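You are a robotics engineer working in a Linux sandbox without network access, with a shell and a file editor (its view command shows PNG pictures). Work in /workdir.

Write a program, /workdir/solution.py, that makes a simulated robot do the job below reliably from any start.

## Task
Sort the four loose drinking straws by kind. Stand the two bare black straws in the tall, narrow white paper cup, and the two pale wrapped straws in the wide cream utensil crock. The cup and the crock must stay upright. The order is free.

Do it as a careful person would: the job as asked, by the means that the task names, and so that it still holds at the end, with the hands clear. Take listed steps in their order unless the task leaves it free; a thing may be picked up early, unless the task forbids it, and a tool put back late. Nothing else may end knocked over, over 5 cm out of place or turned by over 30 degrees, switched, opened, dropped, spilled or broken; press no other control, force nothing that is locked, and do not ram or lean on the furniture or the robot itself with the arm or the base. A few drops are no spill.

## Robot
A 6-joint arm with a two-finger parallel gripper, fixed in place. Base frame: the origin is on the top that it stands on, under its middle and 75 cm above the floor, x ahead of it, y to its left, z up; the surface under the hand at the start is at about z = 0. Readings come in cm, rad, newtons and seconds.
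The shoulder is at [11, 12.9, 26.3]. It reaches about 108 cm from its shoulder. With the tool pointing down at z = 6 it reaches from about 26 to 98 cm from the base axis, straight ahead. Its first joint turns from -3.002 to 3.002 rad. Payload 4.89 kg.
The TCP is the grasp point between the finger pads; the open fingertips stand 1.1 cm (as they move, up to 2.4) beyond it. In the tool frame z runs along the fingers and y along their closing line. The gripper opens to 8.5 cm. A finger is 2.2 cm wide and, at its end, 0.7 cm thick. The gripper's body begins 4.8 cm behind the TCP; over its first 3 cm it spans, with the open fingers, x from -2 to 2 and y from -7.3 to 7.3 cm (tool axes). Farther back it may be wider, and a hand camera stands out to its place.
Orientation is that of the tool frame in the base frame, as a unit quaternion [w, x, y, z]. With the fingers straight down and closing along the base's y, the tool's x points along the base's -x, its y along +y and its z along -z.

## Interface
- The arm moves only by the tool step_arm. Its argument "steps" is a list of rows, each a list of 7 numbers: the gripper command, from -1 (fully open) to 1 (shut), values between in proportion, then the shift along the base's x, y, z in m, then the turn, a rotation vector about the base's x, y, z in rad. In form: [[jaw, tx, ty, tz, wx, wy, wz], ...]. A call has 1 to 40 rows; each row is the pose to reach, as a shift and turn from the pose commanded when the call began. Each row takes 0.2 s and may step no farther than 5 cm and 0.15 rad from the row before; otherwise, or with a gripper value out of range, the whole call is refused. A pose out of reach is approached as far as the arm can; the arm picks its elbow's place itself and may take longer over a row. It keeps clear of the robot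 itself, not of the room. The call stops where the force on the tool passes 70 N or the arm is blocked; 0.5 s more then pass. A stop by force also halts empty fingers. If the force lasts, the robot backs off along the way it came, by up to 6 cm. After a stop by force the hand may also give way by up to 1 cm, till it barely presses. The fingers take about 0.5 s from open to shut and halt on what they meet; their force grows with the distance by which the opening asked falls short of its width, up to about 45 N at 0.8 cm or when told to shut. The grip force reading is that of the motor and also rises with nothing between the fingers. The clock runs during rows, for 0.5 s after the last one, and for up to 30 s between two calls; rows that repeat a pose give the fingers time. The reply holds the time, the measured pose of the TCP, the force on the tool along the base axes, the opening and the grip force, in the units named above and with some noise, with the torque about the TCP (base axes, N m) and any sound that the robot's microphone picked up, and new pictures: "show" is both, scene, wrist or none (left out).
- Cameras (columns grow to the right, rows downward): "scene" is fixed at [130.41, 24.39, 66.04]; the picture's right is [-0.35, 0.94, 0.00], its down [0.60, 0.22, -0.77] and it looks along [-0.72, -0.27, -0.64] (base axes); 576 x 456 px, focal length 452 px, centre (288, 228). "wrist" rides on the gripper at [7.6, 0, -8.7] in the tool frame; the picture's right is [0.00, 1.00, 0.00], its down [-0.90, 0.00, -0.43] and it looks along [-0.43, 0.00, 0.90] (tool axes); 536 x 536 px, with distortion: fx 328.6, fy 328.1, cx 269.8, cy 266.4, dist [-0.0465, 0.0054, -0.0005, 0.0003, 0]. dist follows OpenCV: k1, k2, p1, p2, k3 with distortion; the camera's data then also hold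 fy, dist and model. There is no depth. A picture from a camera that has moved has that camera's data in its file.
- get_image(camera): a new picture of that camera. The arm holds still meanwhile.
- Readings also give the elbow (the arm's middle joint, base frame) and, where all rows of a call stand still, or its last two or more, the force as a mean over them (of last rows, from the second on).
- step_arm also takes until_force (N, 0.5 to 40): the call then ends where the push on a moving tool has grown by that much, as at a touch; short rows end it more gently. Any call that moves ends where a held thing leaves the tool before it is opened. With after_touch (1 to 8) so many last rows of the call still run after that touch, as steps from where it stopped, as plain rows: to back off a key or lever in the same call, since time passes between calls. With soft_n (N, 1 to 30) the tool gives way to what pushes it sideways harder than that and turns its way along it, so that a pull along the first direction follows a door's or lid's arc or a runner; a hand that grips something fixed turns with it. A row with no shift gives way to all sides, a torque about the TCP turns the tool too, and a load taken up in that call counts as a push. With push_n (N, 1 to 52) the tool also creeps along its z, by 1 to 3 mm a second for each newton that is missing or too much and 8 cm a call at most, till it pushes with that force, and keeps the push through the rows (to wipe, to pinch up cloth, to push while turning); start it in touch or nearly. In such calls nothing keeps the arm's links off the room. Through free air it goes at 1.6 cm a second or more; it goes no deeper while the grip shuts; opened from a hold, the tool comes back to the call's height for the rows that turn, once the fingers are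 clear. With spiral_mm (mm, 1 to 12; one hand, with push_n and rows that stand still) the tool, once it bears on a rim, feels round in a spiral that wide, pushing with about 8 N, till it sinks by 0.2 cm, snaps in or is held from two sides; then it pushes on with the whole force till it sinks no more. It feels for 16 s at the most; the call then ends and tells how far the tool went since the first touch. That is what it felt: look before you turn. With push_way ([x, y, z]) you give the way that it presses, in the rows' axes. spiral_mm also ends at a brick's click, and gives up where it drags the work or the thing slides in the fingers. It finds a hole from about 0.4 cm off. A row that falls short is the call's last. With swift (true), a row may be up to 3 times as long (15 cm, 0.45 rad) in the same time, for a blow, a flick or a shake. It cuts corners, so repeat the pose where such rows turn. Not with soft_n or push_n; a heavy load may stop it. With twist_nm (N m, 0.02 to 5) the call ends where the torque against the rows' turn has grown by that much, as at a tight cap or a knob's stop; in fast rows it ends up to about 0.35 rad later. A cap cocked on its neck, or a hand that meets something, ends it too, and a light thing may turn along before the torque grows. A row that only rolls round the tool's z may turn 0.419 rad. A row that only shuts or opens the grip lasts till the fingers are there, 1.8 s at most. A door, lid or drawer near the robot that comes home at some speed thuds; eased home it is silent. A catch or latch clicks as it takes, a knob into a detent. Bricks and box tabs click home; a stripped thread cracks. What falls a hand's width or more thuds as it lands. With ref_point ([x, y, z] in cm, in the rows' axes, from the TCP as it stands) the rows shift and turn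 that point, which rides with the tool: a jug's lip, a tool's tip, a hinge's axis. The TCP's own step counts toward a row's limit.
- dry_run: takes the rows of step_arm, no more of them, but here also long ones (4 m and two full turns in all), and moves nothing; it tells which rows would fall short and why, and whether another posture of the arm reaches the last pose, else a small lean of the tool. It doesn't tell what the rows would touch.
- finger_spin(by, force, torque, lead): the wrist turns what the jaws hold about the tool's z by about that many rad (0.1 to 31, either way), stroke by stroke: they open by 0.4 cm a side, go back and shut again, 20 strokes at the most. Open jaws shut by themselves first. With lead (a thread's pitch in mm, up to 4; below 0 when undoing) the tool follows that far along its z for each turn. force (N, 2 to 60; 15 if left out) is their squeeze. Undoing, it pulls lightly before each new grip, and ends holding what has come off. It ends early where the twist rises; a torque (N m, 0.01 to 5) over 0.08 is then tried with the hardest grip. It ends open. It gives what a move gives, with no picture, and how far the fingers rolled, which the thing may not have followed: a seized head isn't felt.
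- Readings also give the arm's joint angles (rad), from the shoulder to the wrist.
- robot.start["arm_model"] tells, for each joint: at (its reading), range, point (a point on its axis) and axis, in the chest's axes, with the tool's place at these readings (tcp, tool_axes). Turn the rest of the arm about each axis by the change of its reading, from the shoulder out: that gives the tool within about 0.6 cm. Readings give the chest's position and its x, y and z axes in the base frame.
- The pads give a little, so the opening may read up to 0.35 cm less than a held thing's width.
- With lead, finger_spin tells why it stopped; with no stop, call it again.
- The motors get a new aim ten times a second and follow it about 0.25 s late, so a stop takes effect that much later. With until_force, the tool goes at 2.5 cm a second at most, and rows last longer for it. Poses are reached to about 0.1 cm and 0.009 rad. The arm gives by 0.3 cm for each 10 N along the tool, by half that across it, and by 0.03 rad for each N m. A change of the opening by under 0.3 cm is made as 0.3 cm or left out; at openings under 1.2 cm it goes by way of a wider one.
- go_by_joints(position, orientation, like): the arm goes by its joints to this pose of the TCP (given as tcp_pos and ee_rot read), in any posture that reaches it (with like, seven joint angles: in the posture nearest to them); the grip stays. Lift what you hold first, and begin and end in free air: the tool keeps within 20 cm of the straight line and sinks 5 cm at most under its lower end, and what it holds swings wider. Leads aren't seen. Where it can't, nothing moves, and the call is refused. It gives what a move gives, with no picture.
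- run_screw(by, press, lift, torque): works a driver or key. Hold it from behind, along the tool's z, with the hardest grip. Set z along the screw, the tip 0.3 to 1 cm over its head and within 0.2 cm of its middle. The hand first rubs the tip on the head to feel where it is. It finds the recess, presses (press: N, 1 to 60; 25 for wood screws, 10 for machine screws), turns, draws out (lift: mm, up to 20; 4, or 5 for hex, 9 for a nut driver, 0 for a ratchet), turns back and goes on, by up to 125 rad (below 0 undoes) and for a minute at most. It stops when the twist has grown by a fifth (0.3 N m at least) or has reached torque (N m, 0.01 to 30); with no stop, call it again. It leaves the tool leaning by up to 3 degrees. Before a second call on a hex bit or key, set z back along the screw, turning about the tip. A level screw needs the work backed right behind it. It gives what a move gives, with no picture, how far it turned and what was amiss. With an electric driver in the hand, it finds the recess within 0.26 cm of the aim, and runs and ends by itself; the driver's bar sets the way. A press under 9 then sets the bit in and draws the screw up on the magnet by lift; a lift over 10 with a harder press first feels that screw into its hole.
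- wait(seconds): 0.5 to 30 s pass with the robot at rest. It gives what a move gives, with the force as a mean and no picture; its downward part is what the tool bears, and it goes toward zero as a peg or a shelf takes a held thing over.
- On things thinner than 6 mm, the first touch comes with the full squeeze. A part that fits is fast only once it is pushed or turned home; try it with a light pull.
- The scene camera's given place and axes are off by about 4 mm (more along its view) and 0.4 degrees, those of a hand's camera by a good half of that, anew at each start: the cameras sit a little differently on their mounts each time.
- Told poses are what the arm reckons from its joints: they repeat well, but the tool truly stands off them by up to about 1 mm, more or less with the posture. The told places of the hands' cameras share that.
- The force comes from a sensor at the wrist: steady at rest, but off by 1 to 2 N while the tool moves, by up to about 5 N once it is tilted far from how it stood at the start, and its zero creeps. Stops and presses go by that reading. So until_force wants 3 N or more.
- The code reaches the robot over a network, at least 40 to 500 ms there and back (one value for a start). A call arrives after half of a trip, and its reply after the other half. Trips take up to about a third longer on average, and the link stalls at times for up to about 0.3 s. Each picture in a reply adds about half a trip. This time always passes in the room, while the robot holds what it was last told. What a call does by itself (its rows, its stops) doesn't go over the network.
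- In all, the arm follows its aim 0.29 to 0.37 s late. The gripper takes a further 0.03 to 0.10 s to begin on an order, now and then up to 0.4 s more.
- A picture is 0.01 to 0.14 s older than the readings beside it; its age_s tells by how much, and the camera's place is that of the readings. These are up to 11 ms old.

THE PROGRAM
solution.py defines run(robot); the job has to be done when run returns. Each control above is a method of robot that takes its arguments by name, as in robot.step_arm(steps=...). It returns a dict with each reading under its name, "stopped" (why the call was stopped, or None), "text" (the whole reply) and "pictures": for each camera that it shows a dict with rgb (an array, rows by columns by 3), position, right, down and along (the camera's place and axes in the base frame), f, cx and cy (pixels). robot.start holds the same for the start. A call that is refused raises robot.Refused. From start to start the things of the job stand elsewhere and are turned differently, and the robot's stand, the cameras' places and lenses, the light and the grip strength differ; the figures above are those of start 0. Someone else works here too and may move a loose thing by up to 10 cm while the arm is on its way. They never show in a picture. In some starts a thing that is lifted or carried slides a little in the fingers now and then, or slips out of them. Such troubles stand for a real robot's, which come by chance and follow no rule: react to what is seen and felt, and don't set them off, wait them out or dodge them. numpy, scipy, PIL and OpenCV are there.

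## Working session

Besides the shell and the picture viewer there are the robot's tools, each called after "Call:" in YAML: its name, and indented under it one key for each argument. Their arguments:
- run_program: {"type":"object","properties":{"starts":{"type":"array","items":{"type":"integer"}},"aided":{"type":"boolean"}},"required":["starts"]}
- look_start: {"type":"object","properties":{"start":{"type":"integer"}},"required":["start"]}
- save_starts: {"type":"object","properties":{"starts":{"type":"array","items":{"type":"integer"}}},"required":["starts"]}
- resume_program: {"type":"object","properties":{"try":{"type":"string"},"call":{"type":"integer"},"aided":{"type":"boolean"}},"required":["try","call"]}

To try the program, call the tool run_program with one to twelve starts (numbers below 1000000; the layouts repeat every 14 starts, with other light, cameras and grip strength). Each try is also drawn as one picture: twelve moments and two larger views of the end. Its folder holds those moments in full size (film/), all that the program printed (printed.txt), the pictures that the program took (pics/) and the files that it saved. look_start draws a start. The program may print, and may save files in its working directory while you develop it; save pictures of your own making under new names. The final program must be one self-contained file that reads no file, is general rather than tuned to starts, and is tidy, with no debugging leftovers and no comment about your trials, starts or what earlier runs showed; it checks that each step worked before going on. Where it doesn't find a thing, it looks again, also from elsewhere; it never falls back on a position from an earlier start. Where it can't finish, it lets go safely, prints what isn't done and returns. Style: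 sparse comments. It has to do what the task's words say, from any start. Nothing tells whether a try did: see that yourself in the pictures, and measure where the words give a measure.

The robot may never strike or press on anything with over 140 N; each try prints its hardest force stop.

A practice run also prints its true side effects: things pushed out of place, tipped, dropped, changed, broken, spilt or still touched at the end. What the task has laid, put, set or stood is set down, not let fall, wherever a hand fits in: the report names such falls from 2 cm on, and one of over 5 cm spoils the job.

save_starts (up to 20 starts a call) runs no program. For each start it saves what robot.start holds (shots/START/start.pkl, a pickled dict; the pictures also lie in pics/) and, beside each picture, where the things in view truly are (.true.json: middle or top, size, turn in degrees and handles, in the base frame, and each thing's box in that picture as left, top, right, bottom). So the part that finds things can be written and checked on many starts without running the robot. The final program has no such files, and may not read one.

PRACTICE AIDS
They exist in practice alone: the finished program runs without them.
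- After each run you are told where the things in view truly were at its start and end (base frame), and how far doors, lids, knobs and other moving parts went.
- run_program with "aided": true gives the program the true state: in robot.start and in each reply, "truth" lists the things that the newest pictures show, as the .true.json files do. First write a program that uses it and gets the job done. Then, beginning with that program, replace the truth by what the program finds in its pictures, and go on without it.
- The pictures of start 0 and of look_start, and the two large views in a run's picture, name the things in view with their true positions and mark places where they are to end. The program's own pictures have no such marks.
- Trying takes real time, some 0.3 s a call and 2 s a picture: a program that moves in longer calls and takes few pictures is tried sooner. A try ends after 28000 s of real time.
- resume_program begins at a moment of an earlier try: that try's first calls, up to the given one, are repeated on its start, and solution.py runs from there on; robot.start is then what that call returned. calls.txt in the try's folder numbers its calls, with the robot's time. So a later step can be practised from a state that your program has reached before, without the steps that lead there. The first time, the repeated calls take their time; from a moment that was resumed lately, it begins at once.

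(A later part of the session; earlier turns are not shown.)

```bash
cd /workdir && ls src dev runs | head -120 && cat src/a_head.py src/b_view.py src/c_vessel.py
```

```text
dev:
cam0.py
exp1.py
exp2.py
exp3.py
exp4.py
ld.py
lib0.py
m_s0.png
m_s1.png
m_w0.png
m_w1.png
mont.py
rec.py
slid.py
t.png
t1.py
t2.py
t3.py
t4.py
t5.py
tile.py
truth.py

runs:
004_start9
005_start0
005_start1
005_start2
005_start4
005_start5
005_start6
006_start10
006_start11
006_start13
006_start14
006_start15
006_start16
006_start17
006_start19
006_start5
006_start6
006_start7
006_start8
007_start20
007_start21
007_start22
007_start23
007_start24
007_start25
007_start27
007_start28
007_start29
007_start30
007_start31
007_start32
008_start13
008_start17
008_start2
008_start22
008_start33
008_start9

src:
a_head.py
b_view.py
c_vessel.py
d_straw.py
e_plan.py
f_arm.py
"""Sort loose drinking straws: bare black ones into the paper cup, wrapped ones into the crock.

A straw is pinched near one end with the hand leaning along it, swung upright, lowered until it
touches the vessel's floor and let go. Lengths are in cm, in the base frame.
"""
from dataclasses import dataclass

import cv2
import numpy as np
from scipy import ndimage, optimize
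from scipy.spatial.transform import Rotation

UP = np.array([0.0, 0.0, 1.0])


@dataclass(frozen=True)
class Shape:
    name: str
    height: float
    rim: float
    foot: float
    mouth: float
    floor: float
    floor_radius: float


@dataclass(frozen=True)
class Kind:
    name: str
    length: float
    width: float
    pale: bool
    home: Shape


CUP = Shape("paper cup", height=14.5, rim=4.55, foot=3.0, mouth=4.15, floor=0.6, floor_radius=2.8)
CROCK = Shape("utensil crock", height=15.8, rim=6.35, foot=6.0, mouth=5.1, floor=1.0, floor_radius=5.2)
BARE = Kind("black straw", length=21.0, width=0.6, pale=False, home=CUP)
WRAPPED = Kind("wrapped straw", length=23.5, width=0.7, pale=True, home=CROCK)


@dataclass(eq=False)
class Straw:
    kind: Kind
    ends: np.ndarray
    quality: float = 1.0

    @property
    def middle(self):
        return self.ends.mean(0)

    @property
    def axis(self):
        return unit(self.ends[1] - self.ends[0])

    def distance(self, points):
        offset = points - self.ends[0]
        along = np.clip(offset @ self.axis, 0, np.linalg.norm(self.ends[1] - self.ends[0]))
        return np.linalg.norm(offset - along[..., None] * self.axis, axis=-1)

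    def points(self, count):
        return np.linspace(*self.ends, count)


def unit(v):
    return v / np.linalg.norm(v, axis=-1, keepdims=True)


def heading(angle):
    angle = np.asarray(angle, float)
    return np.stack([np.cos(angle), np.sin(angle), np.zeros_like(angle)], -1)


def bearing(v):
    return float(np.arctan2(v[1], v[0]))


def lifted(xy, z):
    return np.array([xy[0], xy[1], z], float)


def square_grid(reach, step):
    ticks = np.arange(-reach, reach + step / 2, step)
    return np.stack(np.meshgrid(ticks, ticks), -1).reshape(-1, 2)


# ---------------------------------------------------------------- pictures

def sample(image, uv):
    flat = np.asarray(uv, np.float32).reshape(-1, 2)
    count = len(flat)
    flat = np.vstack([flat, np.zeros((-count % 1024, 2), np.float32)]).reshape(-1, 1024, 2)
    out = cv2.remap(image, flat, None, cv2.INTER_LINEAR, borderMode=cv2.BORDER_REPLICATE)
    return out.reshape(-1, *image.shape[2:])[:count].reshape(*np.shape(uv)[:-1], *image.shape[2:])


class View:
    """One picture with its camera."""

    def __init__(self, picture):
        self.rgb = np.asarray(picture["rgb"], np.float32)
        self.pos = np.array(picture["position"], float)
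        self.axes = np.array([picture["right"], picture["down"], picture["along"]], float)
        self.f = np.array([picture["f"], picture.get("fy", picture["f"])], float)
        self.c = np.array([picture["cx"], picture["cy"]], float)
        self.dist = np.array(picture.get("dist", np.zeros(5)), float)
        self.size = np.array(self.rgb.shape[1::-1])
        self.white = self.rgb.min(2)
        self.clear = np.zeros(self.white.shape, np.float32)
        self.clear[2:-2, 2:-2] = 1
        self._slopes = {}

    def project(self, points):
        c = (np.asarray(points, float) - self.pos) @ self.axes.T
        depth = np.maximum(c[..., 2], 0.01)
        x, y = np.clip(c[..., 0] / depth, -2, 2), np.clip(c[..., 1] / depth, -2, 2)
        k1, k2, p1, p2, k3 = self.dist
        r2 = x * x + y * y
        gain = 1 + r2 * (k1 + r2 * (k2 + r2 * k3))
        u = x * gain + 2 * p1 * x * y + p2 * (r2 + 2 * x * x)
        v = y * gain + 2 * p2 * x * y + p1 * (r2 + 2 * y * y)
        return np.stack([u, v], -1) * self.f + self.c

    def rays(self, uv):
        matrix = np.array([[self.f[0], 0, self.c[0]], [0, self.f[1], self.c[1]], [0, 0, 1]])
        flat = cv2.undistortPoints(np.asarray(uv, float).reshape(-1, 1, 2), matrix, self.dist)
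        return unit(np.c_[flat.reshape(-1, 2), np.ones(len(flat))] @ self.axes)

    def on_level(self, uv, z):
        rays = self.rays(uv)
        return self.pos + rays * (z - self.pos[2]) / np.minimum(rays[:, 2:], -1e-3)

    def shows(self, uv):
        return sample(self.clear, uv) > 0.5

    def mask_hand(self, tcp, frame, opening):
        """Mark the part of a wrist picture that the gripper covers."""
        rows, columns = np.mgrid[:self.size[1]:4, :self.size[0]:4] + 1.5
        rays = self.rays(np.dstack([columns, rows])) @ frame
        eye = (self.pos - tcp) @ frame
        covered = np.zeros(len(rays), bool)
        for face in (1.2, 0.0, -1.2):
            hit = eye + rays * (face - eye[0]) / np.minimum(rays[:, :1], -1e-3)
            behind = 2.6 - 1.2 * (opening / 8.5) ** 2 - hit[:, 2]
            beside = np.abs(hit[:, 1]) - opening / 2
            covered |= (behind > 0) & (beside > -0.15) & (beside < 1 + behind) | (hit[:, 2] < -4.8)
        self.clear *= cv2.resize(np.float32(~covered).reshape(rows.shape), tuple(self.size.tolist()))

    def scale(self, point):
        """Pixels for each cm at a point."""
        return self.f[0] / max((point - self.pos) @ self.axes[2], 5.0)

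    def slopes(self, sigma):
        """Direction in which the picture gets whiter, fading out where the edge is faint."""
        if sigma not in self._slopes:
            soft = cv2.GaussianBlur(self.white, (0, 0), sigma)
            g = np.dstack([cv2.Sobel(soft, -1, 1, 0), cv2.Sobel(soft, -1, 0, 1)]) / 8
            self._slopes[sigma] = g / (np.linalg.norm(g, axis=2, keepdims=True) + 8 / sigma)
        return self._slopes[sigma]


# ---------------------------------------------------------------- finding the vessels

def outline_match(view, shape, places, sigma):
    """For each place: how well the picture's edges follow the vessel's outline, and how much of it is in view."""
    base = np.c_[places, np.zeros(len(places))][:, None]
    offset = view.pos[:2] - places
    facing = np.arctan2(offset[:, 1], offset[:, 0])[:, None]
    taper = (shape.rim - 0.2 - shape.foot) / shape.height
    graze = (shape.foot + taper * view.pos[2]) / np.maximum(np.linalg.norm(offset, axis=1), 0.1)
    spread = np.arccos(np.minimum(graze, 0.99))[:, None]
    levels = np.linspace(1.0, shape.height - 2, 9)[None]
    curves = [(facing + np.linspace(0, 2 * np.pi, 40, endpoint=False), shape.rim, shape.height, True),
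              (facing + spread * np.linspace(-0.9, 0.9, 10), shape.foot, 0.3, False),
              (facing + spread + 0 * levels, shape.foot + taper * levels, levels, False),
              (facing - spread + 0 * levels, shape.foot + taper * levels, levels, False)]
    total, seen, count = 0.0, 0.0, 0.0
    for angle, radius, z, is_rim in curves:
        axis = base + (z + 0 * angle)[..., None] * UP
        points = axis + (radius + 0 * angle)[..., None] * heading(angle)
        uv = view.project(points)
        tangent = np.gradient(uv, axis=1)
        normal = unit(tangent[..., ::-1] * [1, -1] + 1e-9)
        normal *= np.sign(np.sum(normal * (view.project(axis) - uv), -1))[..., None]
        exposed = np.ones(angle.shape, bool)
        if not is_rim:
            share = (shape.height - points[..., 2:]) / np.maximum(view.pos[2] - points[..., 2:], 1e-3)
            crossing = points + (view.pos - points) * share - base
            exposed = np.linalg.norm(crossing[..., :2], axis=-1) > shape.rim + 0.2
        visible = exposed & view.shows(uv)
        total += np.sum(np.sum(sample(view.slopes(sigma), uv) * normal, -1) * visible, 1)
        seen += visible.sum(1)
        count += exposed.sum(1)
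    return total / np.maximum(seen, 0.45 * count), seen / count


def paleness(view, shape, xy):
    """Share of the vessel's mouth that looks white or cream."""
    ring = np.concatenate([r * shape.rim * heading(np.arange(0, 6.28, 0.4)) for r in (0.3, 0.6, 0.8)])
    uv = view.project(lifted(xy, shape.height) + ring)
    colour = sample(view.rgb, uv)[view.shows(uv)]
    if len(colour) < 6:
        return 0.0
    return float(np.mean((colour.min(1) > 85) & (colour.min(1) > 0.72 * colour.max(1))))


def settle_vessel(view, shape, xy):
    pixel = 1 / view.scale(lifted(xy, shape.height))
    for reach, step, sigma in ((6, 1.5, 2.0), (2, 0.5, 1.2)):
        places = xy + square_grid(reach * pixel, step * pixel)
        match, _ = outline_match(view, shape, places, sigma)
        xy = places[np.argmax(match)]
    return xy, float(match.max()) * min(1.0, paleness(view, shape, xy) / 0.5)


def best_vessels(view, shape, places, sigma, count):
    match = np.concatenate([outline_match(view, shape, part, sigma)[0]
                            for part in np.array_split(places, len(places) // 2000 + 1)])
    found = []
    while len(found) < count and match.max() > 0.1:
        xy = places[np.argmax(match)]
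        match[np.linalg.norm(places - xy, axis=1) < 3] = 0
        found.append(settle_vessel(view, shape, xy))
    return sorted(found, key=lambda item: -item[1])


def vessels_anywhere(view, shape):
    """Likely places within the arm's reach, best first, each with its match."""
    soft = cv2.GaussianBlur(view.rgb, (0, 0), 2)
    pale = (soft.min(2) > 90) & (soft.min(2) > 0.72 * soft.max(2))
    pale = cv2.dilate(pale.astype(np.uint8), np.ones((9, 9), np.uint8))
    uv = np.argwhere(pale[::3, ::3])[:, ::-1] * 3.0
    if not len(uv):
        return []
    places = view.on_level(uv, shape.height)[:, :2]
    distance = np.linalg.norm(places, axis=1)
    places = places[(distance > 20) & (distance < 120) & (places[:, 0] > -20)]
    return best_vessels(view, shape, places, 2.0, 6) if len(places) else []


def vessel_near(view, shape, xy, reach):
    scale = view.scale(lifted(xy, shape.height))
    sigma = float(np.clip(np.round(0.3 * scale), 2, 4))
    found = best_vessels(view, shape, xy + square_grid(reach, min(1.5 * sigma / scale, 0.6)), sigma, 3)
    return found[0] if found else (xy, 0.0)
```

```bash
cd /workdir && cat src/d_straw.py src/e_plan.py src/f_arm.py
```

```text
# ---------------------------------------------------------------- finding the straws

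def ramp(value, low, high):
    return np.clip((value - low) / (high - low), 0, 1)


def bands(image, step, core, flank, gap):
    """Means of a band along the rows' direction and of its two flanks; step is the rows' spacing in cm."""
    def mean(width):
        return cv2.GaussianBlur(image, (1, 0), 0, sigmaY=width / step / 3)

    shift = int(round(gap / step))
    sides = cv2.copyMakeBorder(mean(flank), shift, shift, 0, 0, cv2.BORDER_REPLICATE)
    return mean(core), sides[:-2 * shift], sides[2 * shift:]


def straw_evidence(rgb, kind, step):
    """Where a straw runs along the rows: 0 to 1, with a small extra that peaks on its centre line."""
    red, green, blue = cv2.split(rgb)
    tint = bands(blue / (red + 1), step, 0.3, 0.3, 0.6)[0]
    if kind.pale:
        core, left, right = bands(np.log(np.minimum(red, blue) + 10), step, 0.5, 0.3, 0.7)
        contrast = core - np.maximum(left, right)
        return (ramp(contrast, 0.03, 0.12) + 0.3 * ramp(contrast, 0, 1.5)) * ramp(tint, 0.8, 0.9) * (core > 4.85)
    light = np.log((red + green + blue) / 3 + 10)
    core, left, right = bands(light, step, 0.45, 0.3, 0.6)
    shadow = np.minimum(left, right) - core
    # On a dark top a black straw shows only by the glint along its back.
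    core, left, right = bands(light, step, 0.15, 0.15, 0.3)
    glint = np.minimum(core - (left + right) / 2, 2 * (core - np.maximum(left, right)))
    glint *= (core < 4.95) * ramp(tint, 0.75, 0.9)
    return np.maximum(ramp(shadow, 0.15, 0.4) + 0.3 * ramp(shadow, 0, 1.5),
                      ramp(glint, 0.06, 0.18) + 0.3 * ramp(glint, 0, 0.6))


def ribbon(view, straw, along, across):
    """Points on a band around a straw that faces the camera, and their pixels."""
    normal = unit(np.cross(straw.axis, straw.middle - view.pos))
    points = straw.ends[0] + along[None, :, None] * straw.axis + across[:, None, None] * normal
    return points, view.project(points)


def best_line(evidence, weights, play):
    """Row at each column of the straight line that gathers most evidence; its ends stay play rows from the middle."""
    middle, columns = len(evidence) // 2, np.arange(evidence.shape[1])
    used = np.flatnonzero(weights)
    share = (columns - used[0]) / (used[-1] - used[0])
    offsets = square_grid(play, 1.0)
    rows = middle + offsets[:, :1] * (1 - share) + offsets[:, 1:] * share
    rows = np.clip(np.round(rows), 0, len(evidence) - 1).astype(int)
    return rows[np.argmax(evidence[rows[:, used], used].sum(1))]


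def best_run(gain):
    total = np.r_[0, np.cumsum(gain)]
    last = int(np.argmax(total - np.minimum.accumulate(total)))
    return int(np.argmin(total[:last + 1])), last


@dataclass
class Sighting:
    """The stretch of a straw that one picture shows, and which of its ends are the straw's own."""
    straw: Straw
    eye: np.ndarray
    true_ends: list


def trace(view, guess, play=0.8):
    """Follow a straw in a picture from a guess of its place."""
    step, length = 0.05, np.linalg.norm(guess.ends[1] - guess.ends[0])
    along = np.arange(-7, length + 7, 0.1)
    points, uv = ribbon(view, guess, along, np.arange(-play - 1.5, play + 1.5, step))
    shown = view.shows(uv)
    evidence = straw_evidence(cv2.blur(sample(view.rgb, uv), (3, 1)), guess.kind, step) * shown
    rows = best_line(evidence, (along > 0) & (along < length), int(play / step))
    columns = np.arange(len(along))
    profile = np.minimum(cv2.dilate(evidence, np.ones((3, 1), np.uint8))[rows, columns], 1)
    shown = shown[rows, columns]
    first, last = best_run(np.where(shown, profile - 0.35, -0.02))
    if last - first < 50:
        return None
    true_ends = [bool(first > 8 and shown[first - 8:first].all()),
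                 bool(last < len(along) - 8 and shown[last:last + 8].all())]
    ends = points[rows[[first, last - 1]], [first, last - 1]]
    quality = profile[first:last].sum() / shown[first:last].sum()
    return Sighting(Straw(guess.kind, ends, float(quality)), view.pos, true_ends)


def line_candidates(view, kinds, centre, reach, step, level):
    """Straw-long lines on a level, by a matched filter turned through all directions."""
    ticks = np.arange(-reach, reach, step)
    uv = view.project(np.dstack([*np.meshgrid(ticks + centre[0], ticks + centre[1]),
                                 np.full((len(ticks),) * 2, level)]))
    top_view = np.dstack([sample(view.rgb, uv), sample(view.clear, uv)])
    stride = 0.7
    size = (int(2 * reach / stride), len(ticks))
    found = []
    for angle in np.radians(np.arange(0, 180, 2.5)):
        basis = np.column_stack([heading(angle)[:2] * stride, heading(angle + np.pi / 2)[:2] * step])
        origin = reach - basis @ size / 2
        turned = cv2.warpAffine(top_view, np.c_[basis, origin] / step, size,
                                flags=cv2.INTER_LINEAR | cv2.WARP_INVERSE_MAP)
        for kind in kinds:
            evidence = np.minimum(straw_evidence(turned[..., :3], kind, step), 1) * (turned[..., 3] > 0.9)
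            evidence = cv2.dilate(evidence, np.ones((2 * int(0.16 / step) + 1, 1), np.uint8))
            count = int(kind.length / stride) | 1
            kernel = np.r_[[-1.5] * 4, 0, 0, np.ones(count), 0, 0, [-1.5] * 4] / count
            score = cv2.filter2D(evidence, -1, np.float32(kernel)[None], borderType=cv2.BORDER_CONSTANT)
            for _ in range(8):
                _, best, _, (column, row) = cv2.minMaxLoc(score)
                if best < 0.42:
                    break
                score[max(row - int(0.6 / step), 0):row + int(0.6 / step), max(column - count, 0):column + count] = 0
                middle = lifted(centre - reach + origin + basis @ (column, row), level)
                found.append(Straw(kind, middle + np.outer([-0.5, 0.5], heading(angle) * kind.length), best))
    return sorted(found, key=lambda straw: -straw.quality)


def same_straw(a, b, within):
    return a.kind is b.kind and np.median(b.distance(a.points(9))) < within


def lying_straws(view, kinds, centre, reach, step=0.08):
    """Sightings of straws that lie on the table or the tray, best first."""
    tried, found = [], []
    for guess in line_candidates(view, kinds, np.asarray(centre[:2]), reach, step, level=0.9):
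        if len(tried) == 24 or any(same_straw(guess, other, 0.6) for other in tried):
            continue
        tried.append(guess)
        seen = trace(view, guess)
        if seen is None or any(same_straw(seen.straw, other.straw, 0.4) for other in found):
            continue
        share = np.linalg.norm(np.diff(seen.straw.ends, axis=0)) / guess.kind.length
        shortest = 0.85 if all(seen.true_ends) else 0.55
        if any(seen.true_ends) and shortest < share < 1.15 and seen.straw.quality > 0.65:
            found.append(seen)
    return found


def locate(sightings):
    """The straw, at its full length, that best explains sightings from one or more places."""
    newest = sightings[-1]
    kind, axis = newest.straw.kind, newest.straw.axis

    def misfit(values):
        ends = values.reshape(2, 3)
        errors = [(np.linalg.norm(ends[1] - ends[0]) - kind.length) / 0.15,
                  (ends[:, 2].mean() - 0.9) / 1.0, (ends[1, 2] - ends[0, 2]) / 1.0]
        for seen in sightings:
            order = slice(None, None, 1 if seen.straw.axis @ axis > 0 else -1)
            rays = unit(seen.straw.ends[order] - seen.eye)
            normal = unit(np.cross(*rays))
            for end, ray, is_true in zip(ends - seen.eye, rays, seen.true_ends[order]):
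                noise = 0.012 * np.linalg.norm(end) * (0.6 if seen is newest else 1.0)
                errors += [end @ normal / noise, is_true * (end @ np.cross(normal, ray)) / noise]
        return errors

    fit = optimize.least_squares(misfit, newest.straw.ends.ravel(), loss="soft_l1")
    return Straw(kind, fit.x.reshape(2, 3), newest.straw.quality)


# ---------------------------------------------------------------- arm geometry and paths

def tool_frame(azimuth, tilt, roll=0.0):
    """Fingers down, camera on the side of the azimuth; then leaning that way by tilt and rolled about it."""
    ahead = heading(azimuth)
    z = np.sin(tilt) * ahead - np.cos(tilt) * UP
    x = np.cos(tilt) * ahead + np.sin(tilt) * UP
    return Rotation.from_rotvec(roll * ahead).as_matrix() @ np.column_stack([x, np.cross(z, x), z])


def chain(a, b, count, radius):
    """Spheres (x, y, z, r) from a to b; a and b may hold many poses."""
    a, b = np.broadcast_arrays(np.asarray(a, float), np.asarray(b, float))
    centres = a[..., None, :] + (b - a)[..., None, :] * np.linspace(0, 1, count)[:, None]
    return np.concatenate([centres, np.full(centres.shape[:-1] + (1,), radius)], -1)


def sphere_gap(a, b):
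    gap = np.linalg.norm(a[..., :, None, :3] - b[..., None, :, :3], axis=-1)
    return (gap - a[..., :, None, 3] - b[..., None, :, 3]).min((-1, -2))


def post_gap(spheres, xy, radius, height):
    beside = np.linalg.norm(spheres[..., :2] - xy, axis=-1) - radius
    above = spheres[..., 2] - height
    outside = np.hypot(np.maximum(beside, 0), np.maximum(above, 0))
    return (outside + np.minimum(np.maximum(beside, above), 0) - spheres[..., 3]).min(-1)


class Body:
    """Kinematics of the arm with its elbow up, and its bulk as spheres."""

    HAND = np.vstack([chain([0, 0, -26], [0, 0, -11], 5, 4.7), chain([0, -4.5, -5], [0, 4.5, -5], 5, 2.4),
                      chain([4.5, 0, -11], [7.8, 0, -10], 2, 2.8)])
    FINGERS = np.vstack([chain([0, side, -2], [0, side, 1.2], 3, 1.3) for side in (-1.4, 1.4)])
    STAND = np.array([[-12, -22, -50], [16.5, 13.5, 10.5]])
    POLE = np.array([-8.0, -17.0])

    def __init__(self, start):
        model = start["arm_model"]
        points = np.array(model["point"]) + start["chest position"]
        side = np.array(model["axis"][1])

        def span(a, b):
            return np.linalg.norm(np.cross(points[b] - points[a], side))

        self.base = lifted(points[0], points[1][2])
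        self.upper, self.fore = span(1, 3), span(3, 4)
        self.offset = (points[5] - points[0]) @ side
        self.knuckle = abs((points[6] - points[5]) @ model["axis"][5])
        self.hand = (np.add(model["tcp"], start["chest position"]) - points[5]) @ model["axis"][6]
        self.limits = np.delete(np.array(model["range"]), 2, 0)

    def links(self, q):
        q = np.asarray(q, float)
        s = [q[..., i, None] for i in range(6)]
        out = heading(q[..., 0])
        side = np.cross(UP, out)
        elbow = self.base + self.upper * (np.sin(s[1]) * out + np.cos(s[1]) * UP)
        wrist = elbow + self.fore * (np.sin(s[1] + s[2]) * out + np.cos(s[1] + s[2]) * UP)
        pitch = s[1] + s[2] - s[3]
        neck = np.cos(pitch) * out - np.sin(pitch) * UP
        z = np.cos(s[4]) * side + np.sin(s[4]) * np.cross(side, neck)
        x = -np.cos(s[5]) * neck - np.sin(s[5]) * np.cross(z, neck)
        tcp = wrist + self.offset * side + self.knuckle * neck + self.hand * z
        return side, elbow, wrist, neck, tcp, np.stack([x, np.cross(z, x), z], -1)

    def pose(self, q):
        return self.links(q)[4:]

    def solve(self, tcp, frame):
        """Joint angles for a pose, or None where it is out of reach or close to a singular posture."""
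        x, z = frame[:, 0], frame[:, 2]
        centre = tcp - self.hand * z - self.base
        radius = np.hypot(centre[0], centre[1])
        if radius < self.offset + 6:
            return None
        q1 = bearing(centre) - np.arcsin(self.offset / radius)
        out, side = heading(q1), heading(q1 + np.pi / 2)
        if abs(z @ side) > 0.93:
            return None
        neck = unit(np.cross(z, side))
        wrist = centre - self.knuckle * neck
        ahead, above = wrist @ out, wrist[2]
        bend = (ahead ** 2 + above ** 2 - self.upper ** 2 - self.fore ** 2) / (2 * self.upper * self.fore)
        if abs(bend) > 0.96:
            return None
        q3 = np.arccos(bend)
        q2 = np.arctan2(ahead, above) - np.arctan2(self.fore * np.sin(q3), self.upper + self.fore * bend)
        q = np.array([q1, q2, q3, q2 + q3 - np.arctan2(-neck[2], neck @ out), np.arccos(z @ side),
                      np.arctan2(-x @ np.cross(z, neck), -x @ neck)])
        return q if self.slack(q) > 0.03 else None

    def slack(self, q):
        return min(np.min(q - self.limits[:, 0]), np.min(self.limits[:, 1] - q))

    def clearance(self, q, posts, load=None):
        """Least gap to the table, the stand, the arm itself and upright posts (xy, radius, height)."""
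        side, elbow, wrist, neck, tcp, frame = self.links(q)

        def ride(spheres):
            centres = tcp[..., None, :] + spheres[:, :3] @ np.swapaxes(frame, -1, -2)
            return np.concatenate([centres, spheres[:, 3:] + 0 * centres[..., :1]], -1)

        bend = wrist + self.offset * side
        upper = chain(self.base + self.offset * side, elbow + self.offset * side, 8, 6.0)
        fore = chain(elbow, wrist, 10, 4.6)
        knuckles = np.concatenate([chain(wrist - 2.5 * side, bend, 5, 4.6),
                                   chain(bend - 2 * neck, bend + self.knuckle * neck, 4, 4.6)], -2)
        hand = ride(self.HAND)
        tips = ride(self.FINGERS if load is None else np.vstack([self.FINGERS, load]))
        bulk = np.concatenate([fore, knuckles, hand], -2)
        outer = np.concatenate([bulk[..., 4:, :], tips], -2)
        beyond = np.maximum(np.maximum(self.STAND[0] - outer[..., :3], outer[..., :3] - self.STAND[1]), 0)
        gaps = [(bulk[..., 2] - bulk[..., 3]).min(-1),
                (np.linalg.norm(beyond, axis=-1) - outer[..., 3]).min(-1),
                post_gap(outer, self.base[:2], 7.5, self.base[2] + 7),
                post_gap(outer, self.POLE, 3.0, 150.0),
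                sphere_gap(np.concatenate([hand, tips], -2), upper),
                sphere_gap(np.concatenate([hand[..., 3:, :], tips], -2), fore) + 1.5]
        everything = np.concatenate([upper, bulk, tips], -2)
        gaps += [post_gap(everything, *post) for post in posts]
        return np.min(gaps, 0)

    def swing(self, a, b):
        count = int(np.abs(b - a).max() / 0.03) + 2
        return a + (b - a) * np.linspace(0, 1, count)[:, None]

    def glide(self, a, b, point):
        """From posture a to b with a point of the hand on a straight line, or None."""
        tcp, frames = self.pose(self.swing(a, b))
        line = np.linspace(tcp[0] + frames[0] @ point, tcp[-1] + frames[-1] @ point, len(tcp))
        path = [self.solve(p - frame @ point, frame) for p, frame in zip(line, frames)]
        if any(q is None for q in path) or np.abs(np.diff(path, axis=0)).max() > 0.12:
            return None

    def raised(self, q, height):
        tcp, frame = self.pose(q)
        if tcp[2] >= height:
            return q
        inward = unit(lifted(self.base - tcp, 0))
        for back in (0, 5, 10, 20):
            higher = self.solve(lifted(tcp, height) + back * inward, frame)
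            if higher is not None and np.abs(higher - q).max() < 1.5:
                return higher
        return q

    def route(self, a, b, posts, load=None):
        """Joint path from a to b that keeps clear of everything known, or None."""
        point = np.zeros(3) if load is None else load[:, :3].mean(0)
        wanted = min(3.0, self.clearance(np.array([a, b]), posts, load).min() - 0.3)
        ends = np.vstack([self.FINGERS] if load is None else [self.FINGERS, load])[:, :3]

        def lowest(q):
            tcp, frame = self.pose(q)
            return (tcp[:, 2:] + frame[:, 2] @ ends.T).min()

        floor = min(4.0, lowest(np.array([a, b])) - 0.3)
        options = [[a, b]] + [[a, self.raised(a, z), self.raised(b, z), b] for z in (15, 22, 30, 38, 46, 55)]
        for turn in (a[0], b[0], (a[0] + b[0]) / 2):
            tucked = np.array([turn, -0.1, 1.65, 1.55, np.pi / 2, (a[5] + b[5]) / 2])
            options.append([a, self.raised(a, 35), tucked, self.raised(b, 35), b])
        for straight in (True, False):
            for stops in options:
                legs = [self.glide(p, q, point) if straight else self.swing(p, q) for p, q in zip(stops, stops[1:])]
                if any(leg is None for leg in legs):
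                    continue
                path = np.vstack(legs)
                if lowest(path) >= floor and self.clearance(path, posts, load).min() >= wanted:
                    return path
        return None


# ---------------------------------------------------------------- driving the arm

class Setback(Exception):
    """A step did not work out; the job goes on from a fresh look."""


class Arm:
    def __init__(self, robot):
        self.robot = robot
        self.body = Body(robot.start)
        self.state = robot.start
        self.jaw = -1.0

    @property
    def tcp(self):
        return np.array(self.state["tcp_pos"], float)

    @property
    def frame(self):
        return Rotation.from_quat(np.roll(self.state["ee_rot"], -1)).as_matrix()

    @property
    def joints(self):
        return np.delete(np.array(self.state["joint angles"], float), 2)

    @property
    def opening(self):
        return self.state["opening"]

    def send(self, poses, **options):
        """Run through poses; returns why the arm stopped, or None."""
        for first in range(0, len(poses), 40):
            tcp, frame = self.tcp, self.frame
            rows = [np.r_[self.jaw, (p - tcp) / 100, Rotation.from_matrix(r @ frame.T).as_rotvec()].tolist()
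                    for p, r in poses[first:first + 40]]
            self.state = self.robot.step_arm(steps=rows, **options)
            if self.state["stopped"]:
                return self.state["stopped"]
        return None

    def follow(self, path, pace=1.0):
        """Drive along a joint path, gently at its two ends."""
        tcp, frames = self.body.pose(path)
        turns = Rotation.from_matrix(frames[1:] @ np.swapaxes(frames[:-1], 1, 2)).magnitude()
        cost = np.max([np.linalg.norm(np.diff(tcp, axis=0), axis=1) / 3.8, turns / 0.115,
                       np.abs(np.diff(path, axis=0)).max(1) / 0.14], 0) / pace
        along = np.r_[0, np.cumsum(cost + 1e-6)]
        count = int(along[-1]) + 3
        speed = np.minimum(1.0, np.minimum(np.arange(count) + 1, np.arange(count, 0, -1)) / 3)
        marks = np.cumsum(speed) / speed.sum() * along[-1]
        rows = np.column_stack([np.interp(marks, along, column) for column in path.T])
        return self.send(list(zip(*self.body.pose(np.vstack([rows, rows[-1]])))))

    def slide(self, tcp, frame=None, step=2.0, **options):
        """Straight move; returns why the arm stopped, or None."""
        start, facing = self.tcp, self.frame
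        frame = facing if frame is None else frame
        turn = Rotation.from_matrix(frame @ facing.T).as_rotvec()
        count = int(max(np.linalg.norm(tcp - start) / step, np.linalg.norm(turn) / 0.06)) + 1
        shares = np.r_[np.arange(1, count + 1) / count, 1.0]
        return self.send([(start + (tcp - start) * s, Rotation.from_rotvec(turn * s).as_matrix() @ facing)
                          for s in shares], **options)

    def set_jaw(self, width):
        self.jaw = float(np.clip(1 - 2 * width / 8.5, -1, 1))

    def grip(self, width):
        self.set_jaw(width)
        self.send([(self.tcp, self.frame)] * 4)

    def look(self, camera):
        return View(self.robot.get_image(camera=camera)["pictures"][camera])
```

```bash
cd /workdir && cat dev/exp3.py dev/ld.py dev/rec.py dev/t5.py dev/truth.py
```

```text
import pickle
CORNER = np.array([-1.1, 0.0, 2.33])
LOG=open('log.txt','w'); REC=[]
def log(*a): print(*a,file=LOG,flush=True)
def straws_true(r): return [t for t in r['truth'] if 'straw' in t['name'] and 'centre' in t]
def plan_grasp(body,c,d0,kind,posts):
    best=None
    for sgn in (1,-1):
        d=d0*sgn; g=c+d*(kind.length/2-17.8)
        for tilt in (47,40):
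            for yaw in (0,3,-3,6,-6,9,-9):
                R=tool_frame(bearing(d)+np.radians(yaw),np.radians(tilt))
                qs=[body.solve(lifted(g,0.6+h)-R@CORNER,R) for h in (0,8)]
                if any(q is None for q in qs) or abs(qs[0][5]-qs[1][5])>1: continue
                cl=body.clearance(np.array(qs),posts).min()
                if cl<1.5: continue
                cost=(47-tilt)*0.15+abs(yaw)*0.25+max(0,5-cl)*0.6+abs(qs[0][5])*0.15
                if best is None or cost<best[0]: best=(cost,g,heading(bearing(d)+np.radians(yaw)),R,qs,tilt,yaw,cl)
    return best
def place_frame(az,lean,dl):
    th=np.arctan2(dl[0],dl[2])
    return tool_frame(az+np.pi,-(th-lean))
def run(robot):
    try: run2(robot)
    finally: pickle.dump(REC,open('rec.pkl','wb'))
def run2(robot):
    arm=Arm(robot); body=arm.body
    v=View(robot.start['pictures']['scene'])
    pos={}
    for sh in (CUP,CROCK):
        f=vessels_anywhere(v,sh); pos[sh]=f[0][0]
        for t in robot.start['truth']:
            if t['name']==sh.name and 'centre' in t: pos[sh]=np.array(t['centre'][:2])
    fill={CUP:0,CROCK:0}; azs={}
    def posts(skip=None): return [(pos[s],s.rim+(3 if fill[s] else 0),24 if fill[s] else s.height) for s in pos if s is not skip]
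    def go(q,load=None,ps=None):
        path=body.route(arm.joints,q,posts() if ps is None else ps,load)
        assert path is not None
        st=arm.follow(path)
        if st: log('STOP',st)
    def say(tag):
        l=arm.state; log(tag,'t',l['time_s'],'p',l['tcp_pos'],'open',l['opening'],'gf',l['grip_force'],l['text'].split('chest axes')[1][50:])
    def truth(tag,cam='wrist'):
        r=robot.get_image(camera=cam); REC.append(dict(tag=tag,cam=cam,truth=r['truth'],tcp=arm.tcp,frame=arm.frame,opening=arm.opening)); return r
    def inhand(tag,kind):
        r=truth(tag); R=arm.frame; best=None
        for t in straws_true(r):
            c=(np.array(t['centre'])-arm.tcp)@R
            if best is None or np.linalg.norm(c-[4,0,7])<best[0]: best=(np.linalg.norm(c-[4,0,7]),c,t)
        if best: log('   ',tag,'t',arm.state['time_s'],'open',arm.opening,'mid',best[1].round(2),'d',(best[1]-exp).round(2),best[2]['centre'],best[2]['yaw'],best[2]['tilt'],best[2]['foot_top_z'])
        else: log('   ',tag,'open',arm.opening,'none')
        return r
    def above(xy,z,tag):
        az=bearing(lifted(xy,0)-body.base)
        for t in (0,5,10,15,20,30,40):
            R=tool_frame(az+np.pi,np.radians(-t+(15 if t<20 else 0))); cam=lifted(xy,z)-heading(az)*(32*np.tan(np.radians(t)))
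            q=body.solve(cam-R@[7.6,0,-8.7],R)
            if q is not None: break
        arm.set_jaw(8.5); go(q); return truth(tag)
    def vessel(r,sh):
        xy,s=vessel_near(View(r['pictures']['wrist']),sh,pos[sh],12)
        tr=[t['centre'][:2] for t in r['truth'] if t['name']==sh.name and 'centre' in t]
        if tr and np.linalg.norm(tr[0]-pos[sh])>1: log('VESSEL MOVED',sh.name,pos[sh],tr)
        log('    vessel',xy.round(2),round(s,2),tr)
        return np.array(tr[0]) if tr else xy
    st=straws_true(robot.start)
    for sh in (CUP,CROCK): pos[sh]=vessel(above(pos[sh],48,'vessel'),sh)
    mid=np.mean([t['centre'] for t in st],0)
    for n in range(7):
        r=above(mid,45,'survey')
        loose=[t for t in straws_true(r) if t['centre'][2]<4]
        if not loose:
            r=truth('scene','scene'); loose=[t for t in straws_true(r) if -1<t['centre'][2]<4]
        if not loose: break
        t=loose[0]
        kind=BARE if t['name'][0]=='d' else WRAPPED; sh=kind.home
        c=np.array(t['centre']); 
        if min(np.linalg.norm(c-u['centre']) for u in st)>0.3: log('DISPLACED',t)
        for k in range(3):
            b=plan_grasp(body,c,heading(np.radians(t['yaw'])),kind,posts())
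            cost,g,d,R,qs,tilt,roll,cl=b; log(kind.name,c,'tilt',tilt,'yaw',roll,'cl',round(cl,1),qs[0].round(2))
            arm.set_jaw(2.6); go(qs[1]); r=truth('pregrasp')
            cand=[u for u in straws_true(r) if u['name']==t['name']]
            if not cand: break
            t=min(cand,key=lambda u:np.linalg.norm(np.array(u['centre'])-c))
            if np.linalg.norm(np.array(t['centre'])-c)<0.3: break
            log('MOVED',c,t); c=np.array(t['centre'])
        arm.slide(lifted(g,1.8)-R@CORNER,R); truth('near')
        arm.slide(lifted(g,-0.6)-R@CORNER,R,step=0.25,until_force=3); log('   touch',(arm.tcp+arm.frame@CORNER).round(2))
        arm.slide(arm.tcp+UP*0.1); arm.grip(0.0); say('    shut')
        dl=d@arm.frame; tip=(lifted(g,c[2])+d*17.8-arm.tcp)@arm.frame
        exp=tip-dl*kind.length/2
        load=chain(tip-dl*kind.length,tip,10,0.6)
        arm.slide(arm.tcp+UP*5); inhand('lift',kind)
        if arm.opening<0.25: say('LOST'); truth('lost','scene'); continue
        best=None
        lean=np.radians(12 if sh is CUP else 15)
        for da in range(-90,91,15):
            az=bearing(lifted(pos[sh],0)-body.base)+np.radians(da)
            R2=place_frame(az,lean,dl)
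            side=heading(az+np.pi/2)*(0.5 if fill[sh] else -0.5)
            foot=lifted(pos[sh],sh.floor)+side
            top=foot+UP*(sh.height+2)+heading(az)*1.0
            ps=[foot-R2@tip, top-R2@tip]
            q2=[body.solve(p,R2) for p in ps]
            if any(q is None for q in q2): continue
            cl=body.clearance(np.array(q2),posts(sh)).min()
            cost=max(0,6-cl)+abs(da-(35 if fill[sh] else -35))*0.02
            if best is None or cost<best[0]: best=(cost,az,R2,ps,q2,cl,da)
        cost,az,R2,ps,q2,cl,da=best; log('    place da',da,'cl',round(cl,1),q2[0].round(2))
        qpre=body.solve(ps[1]+UP*2-heading(az)*4,R2)
        go(qpre,load,posts(sh)+[(pos[sh],sh.rim,sh.height)]); r=inhand('pre',kind)
        if arm.opening<0.25: say('LOST'); truth('lost','scene'); continue
        xy=vessel(r,sh)
        shift=lifted(xy-pos[sh],0); pos[sh]=xy
        arm.slide(ps[1]+shift,R2); vessel(inhand('over',kind),sh)
        if arm.opening<0.25: say('LOST'); truth('lost','scene'); continue
        arm.slide(ps[0]+shift+UP*3,R2); vessel(inhand('in',kind),sh)
        if arm.opening<0.25: say('LOST'); truth('lost','scene'); continue
        arm.slide(ps[0]+shift-UP*1.5,R2,step=0.3,until_force=3); log('    foot',(arm.tcp+arm.frame@tip).round(2),bool(arm.state['stopped']))
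        arm.slide(arm.tcp+UP*0.15)
        arm.grip(2.6); fill[sh]+=1
        arm.slide(arm.tcp-R2[:,2]*10); r=truth('after')
        r=above(pos[sh],50,'inspect')
        log('    stands',[(u['centre'],u['yaw'],u['tilt'],u['foot_top_z']) for u in straws_true(r) if u['centre'][2]>4 and u['name']==t['name']])
    truth('end','scene')
import sys,time,glob; sys.path.insert(0,'/workdir/dev')
from truth import *; from rec import *; from tile import tile
for _f in sorted(glob.glob('/workdir/src/*.py')): exec(compile(open(_f).read(),_f,'exec'))
def true_straws(r): return [t for t in r['truth'] if 'straw' in t['name'] and 'centre' in t]
np.set_printoptions(linewidth=200,suppress=True)
def view_of(r):
    v=View(loadpic(r['file']))
    if r['cam']=='wrist': v.mask_hand(r['tcp'],r['frame'],r['opening'])
    return v
def kind_of(t): return BARE if t['name'][0]=='d' else WRAPPED
def draw(v,straws,S=1,col=(0,0,255)):
    im=np.ascontiguousarray((v.rgb*(0.6+0.4*v.clear[...,None])).astype(np.uint8)[:,:,::-1])
    for s in straws:
        for p in v.project(s.ends): cv2.circle(im,tuple(int(x) for x in p),5,(0,0,255) if s.kind is BARE else (255,0,0),1)
        for p in v.project(s.points(12)): cv2.circle(im,tuple(int(x) for x in p),1,(0,255,0),-1)
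    return im
import glob,pickle,os,json,cv2,numpy as np
def loadpic(path):
    p=json.load(open(path[:-4]+'.json')); p['rgb']=cv2.imread(path)[:,:,::-1].copy(); return p
def records(pattern,tags=None):
    for d in sorted(glob.glob('/workdir/runs/'+pattern)):
        if not os.path.exists(d+'/rec.pkl'): continue
        R=pickle.load(open(d+'/rec.pkl','rb'))
        fs=[f for f in sorted(glob.glob(d+'/pics/*.png')) if not os.path.basename(f).startswith('000_')]
        if len(fs)!=len(R): print('mismatch',d,len(fs),len(R)); continue
        for r,f in zip(R,fs):
            r['file']=f; r['name']=os.path.basename(d)+'/'+os.path.basename(f)[:3]
            if tags is None or r['tag'] in tags: yield r
exec(open('/workdir/dev/ld.py').read())
pat,tags=sys.argv[1],sys.argv[2].split(','); every=int(sys.argv[3])
ims=[];names=[];errs=[];T=[]
for r in [r for r in records(pat,tags) if r['cam']=='wrist'][::every]:
    v=view_of(r); c=v.on_level([[268,190]],0.9)[0]
    t0=time.time(); f=lying_straws(v,(BARE,WRAPPED),c,36); T.append(time.time()-t0)
    est=[locate([s]) for s in f]; bad=[]; used=set()
    for t in true_straws(r):
        if t['centre'][2]>4: continue
        d=[np.linalg.norm(e.middle[:2]-t['centre'][:2]) if e.kind is kind_of(t) else 99 for e in est]
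        if d and min(d)<2.5:
            i=int(np.argmin(d)); used.add(i); e=est[i]
            errs.append((d[i],abs(e.middle[2]-t['centre'][2]),abs((np.degrees(bearing(e.axis))-t['yaw']+90)%180-90),e.quality))
        else:
            P=np.array(t['centre'])+np.linspace(-10,10,20)[:,None]*heading(np.radians(t['yaw']))
            vis=v.shows(v.project(P)).mean()
            if vis>0.7: bad.append(f"miss {t['name'][0]} {t['centre']} vis {vis:.1f}")
    for i,e in enumerate(est):
        if i not in used: bad.append(f'extra {e.kind.name[0]} {e.middle.round(0)} q{e.quality:.2f} {f[i].true_ends}')
    if bad: print(r['name'],bad); ims.append(draw(v,est)); names.append(r['name'][4:])
errs=np.array(errs); print(len(errs),'xy,z,yaw,q: med',np.median(errs,0).round(2),'max',errs.max(0).round(2),'minq',errs[:,3].min().round(2),'time',np.mean(T).round(2))
if ims: tile(ims[:12],'dev/t.png',4,0.75,names[:12])
import json, glob, pickle, numpy as np, os
def load(i): return pickle.load(open(f'/workdir/shots/{i}/start.pkl','rb'))
def all_starts(): return sorted(int(os.path.basename(p)) for p in glob.glob('/workdir/shots/*'))
def layouts():
    L={}
    for i in all_starts():
        for cam in ('scene','wrist'):
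            for x in json.load(open(f'/workdir/shots/{i}/pics/000_{cam}.true.json'))['things']:
                if 'centre' in x:
                    L.setdefault(i%14,{}).setdefault(x['name'],{})[tuple(x['centre'])]=x
    return L
if __name__=='__main__':
    L=layouts()
    for k in sorted(L):
        print(k,' | '.join(f"{n}: "+' '.join(f"{c[:2]}@{int(x['yaw'])}" for c,x in v.items()) for n,v in L[k].items() if n!='wrapped straw'))
```

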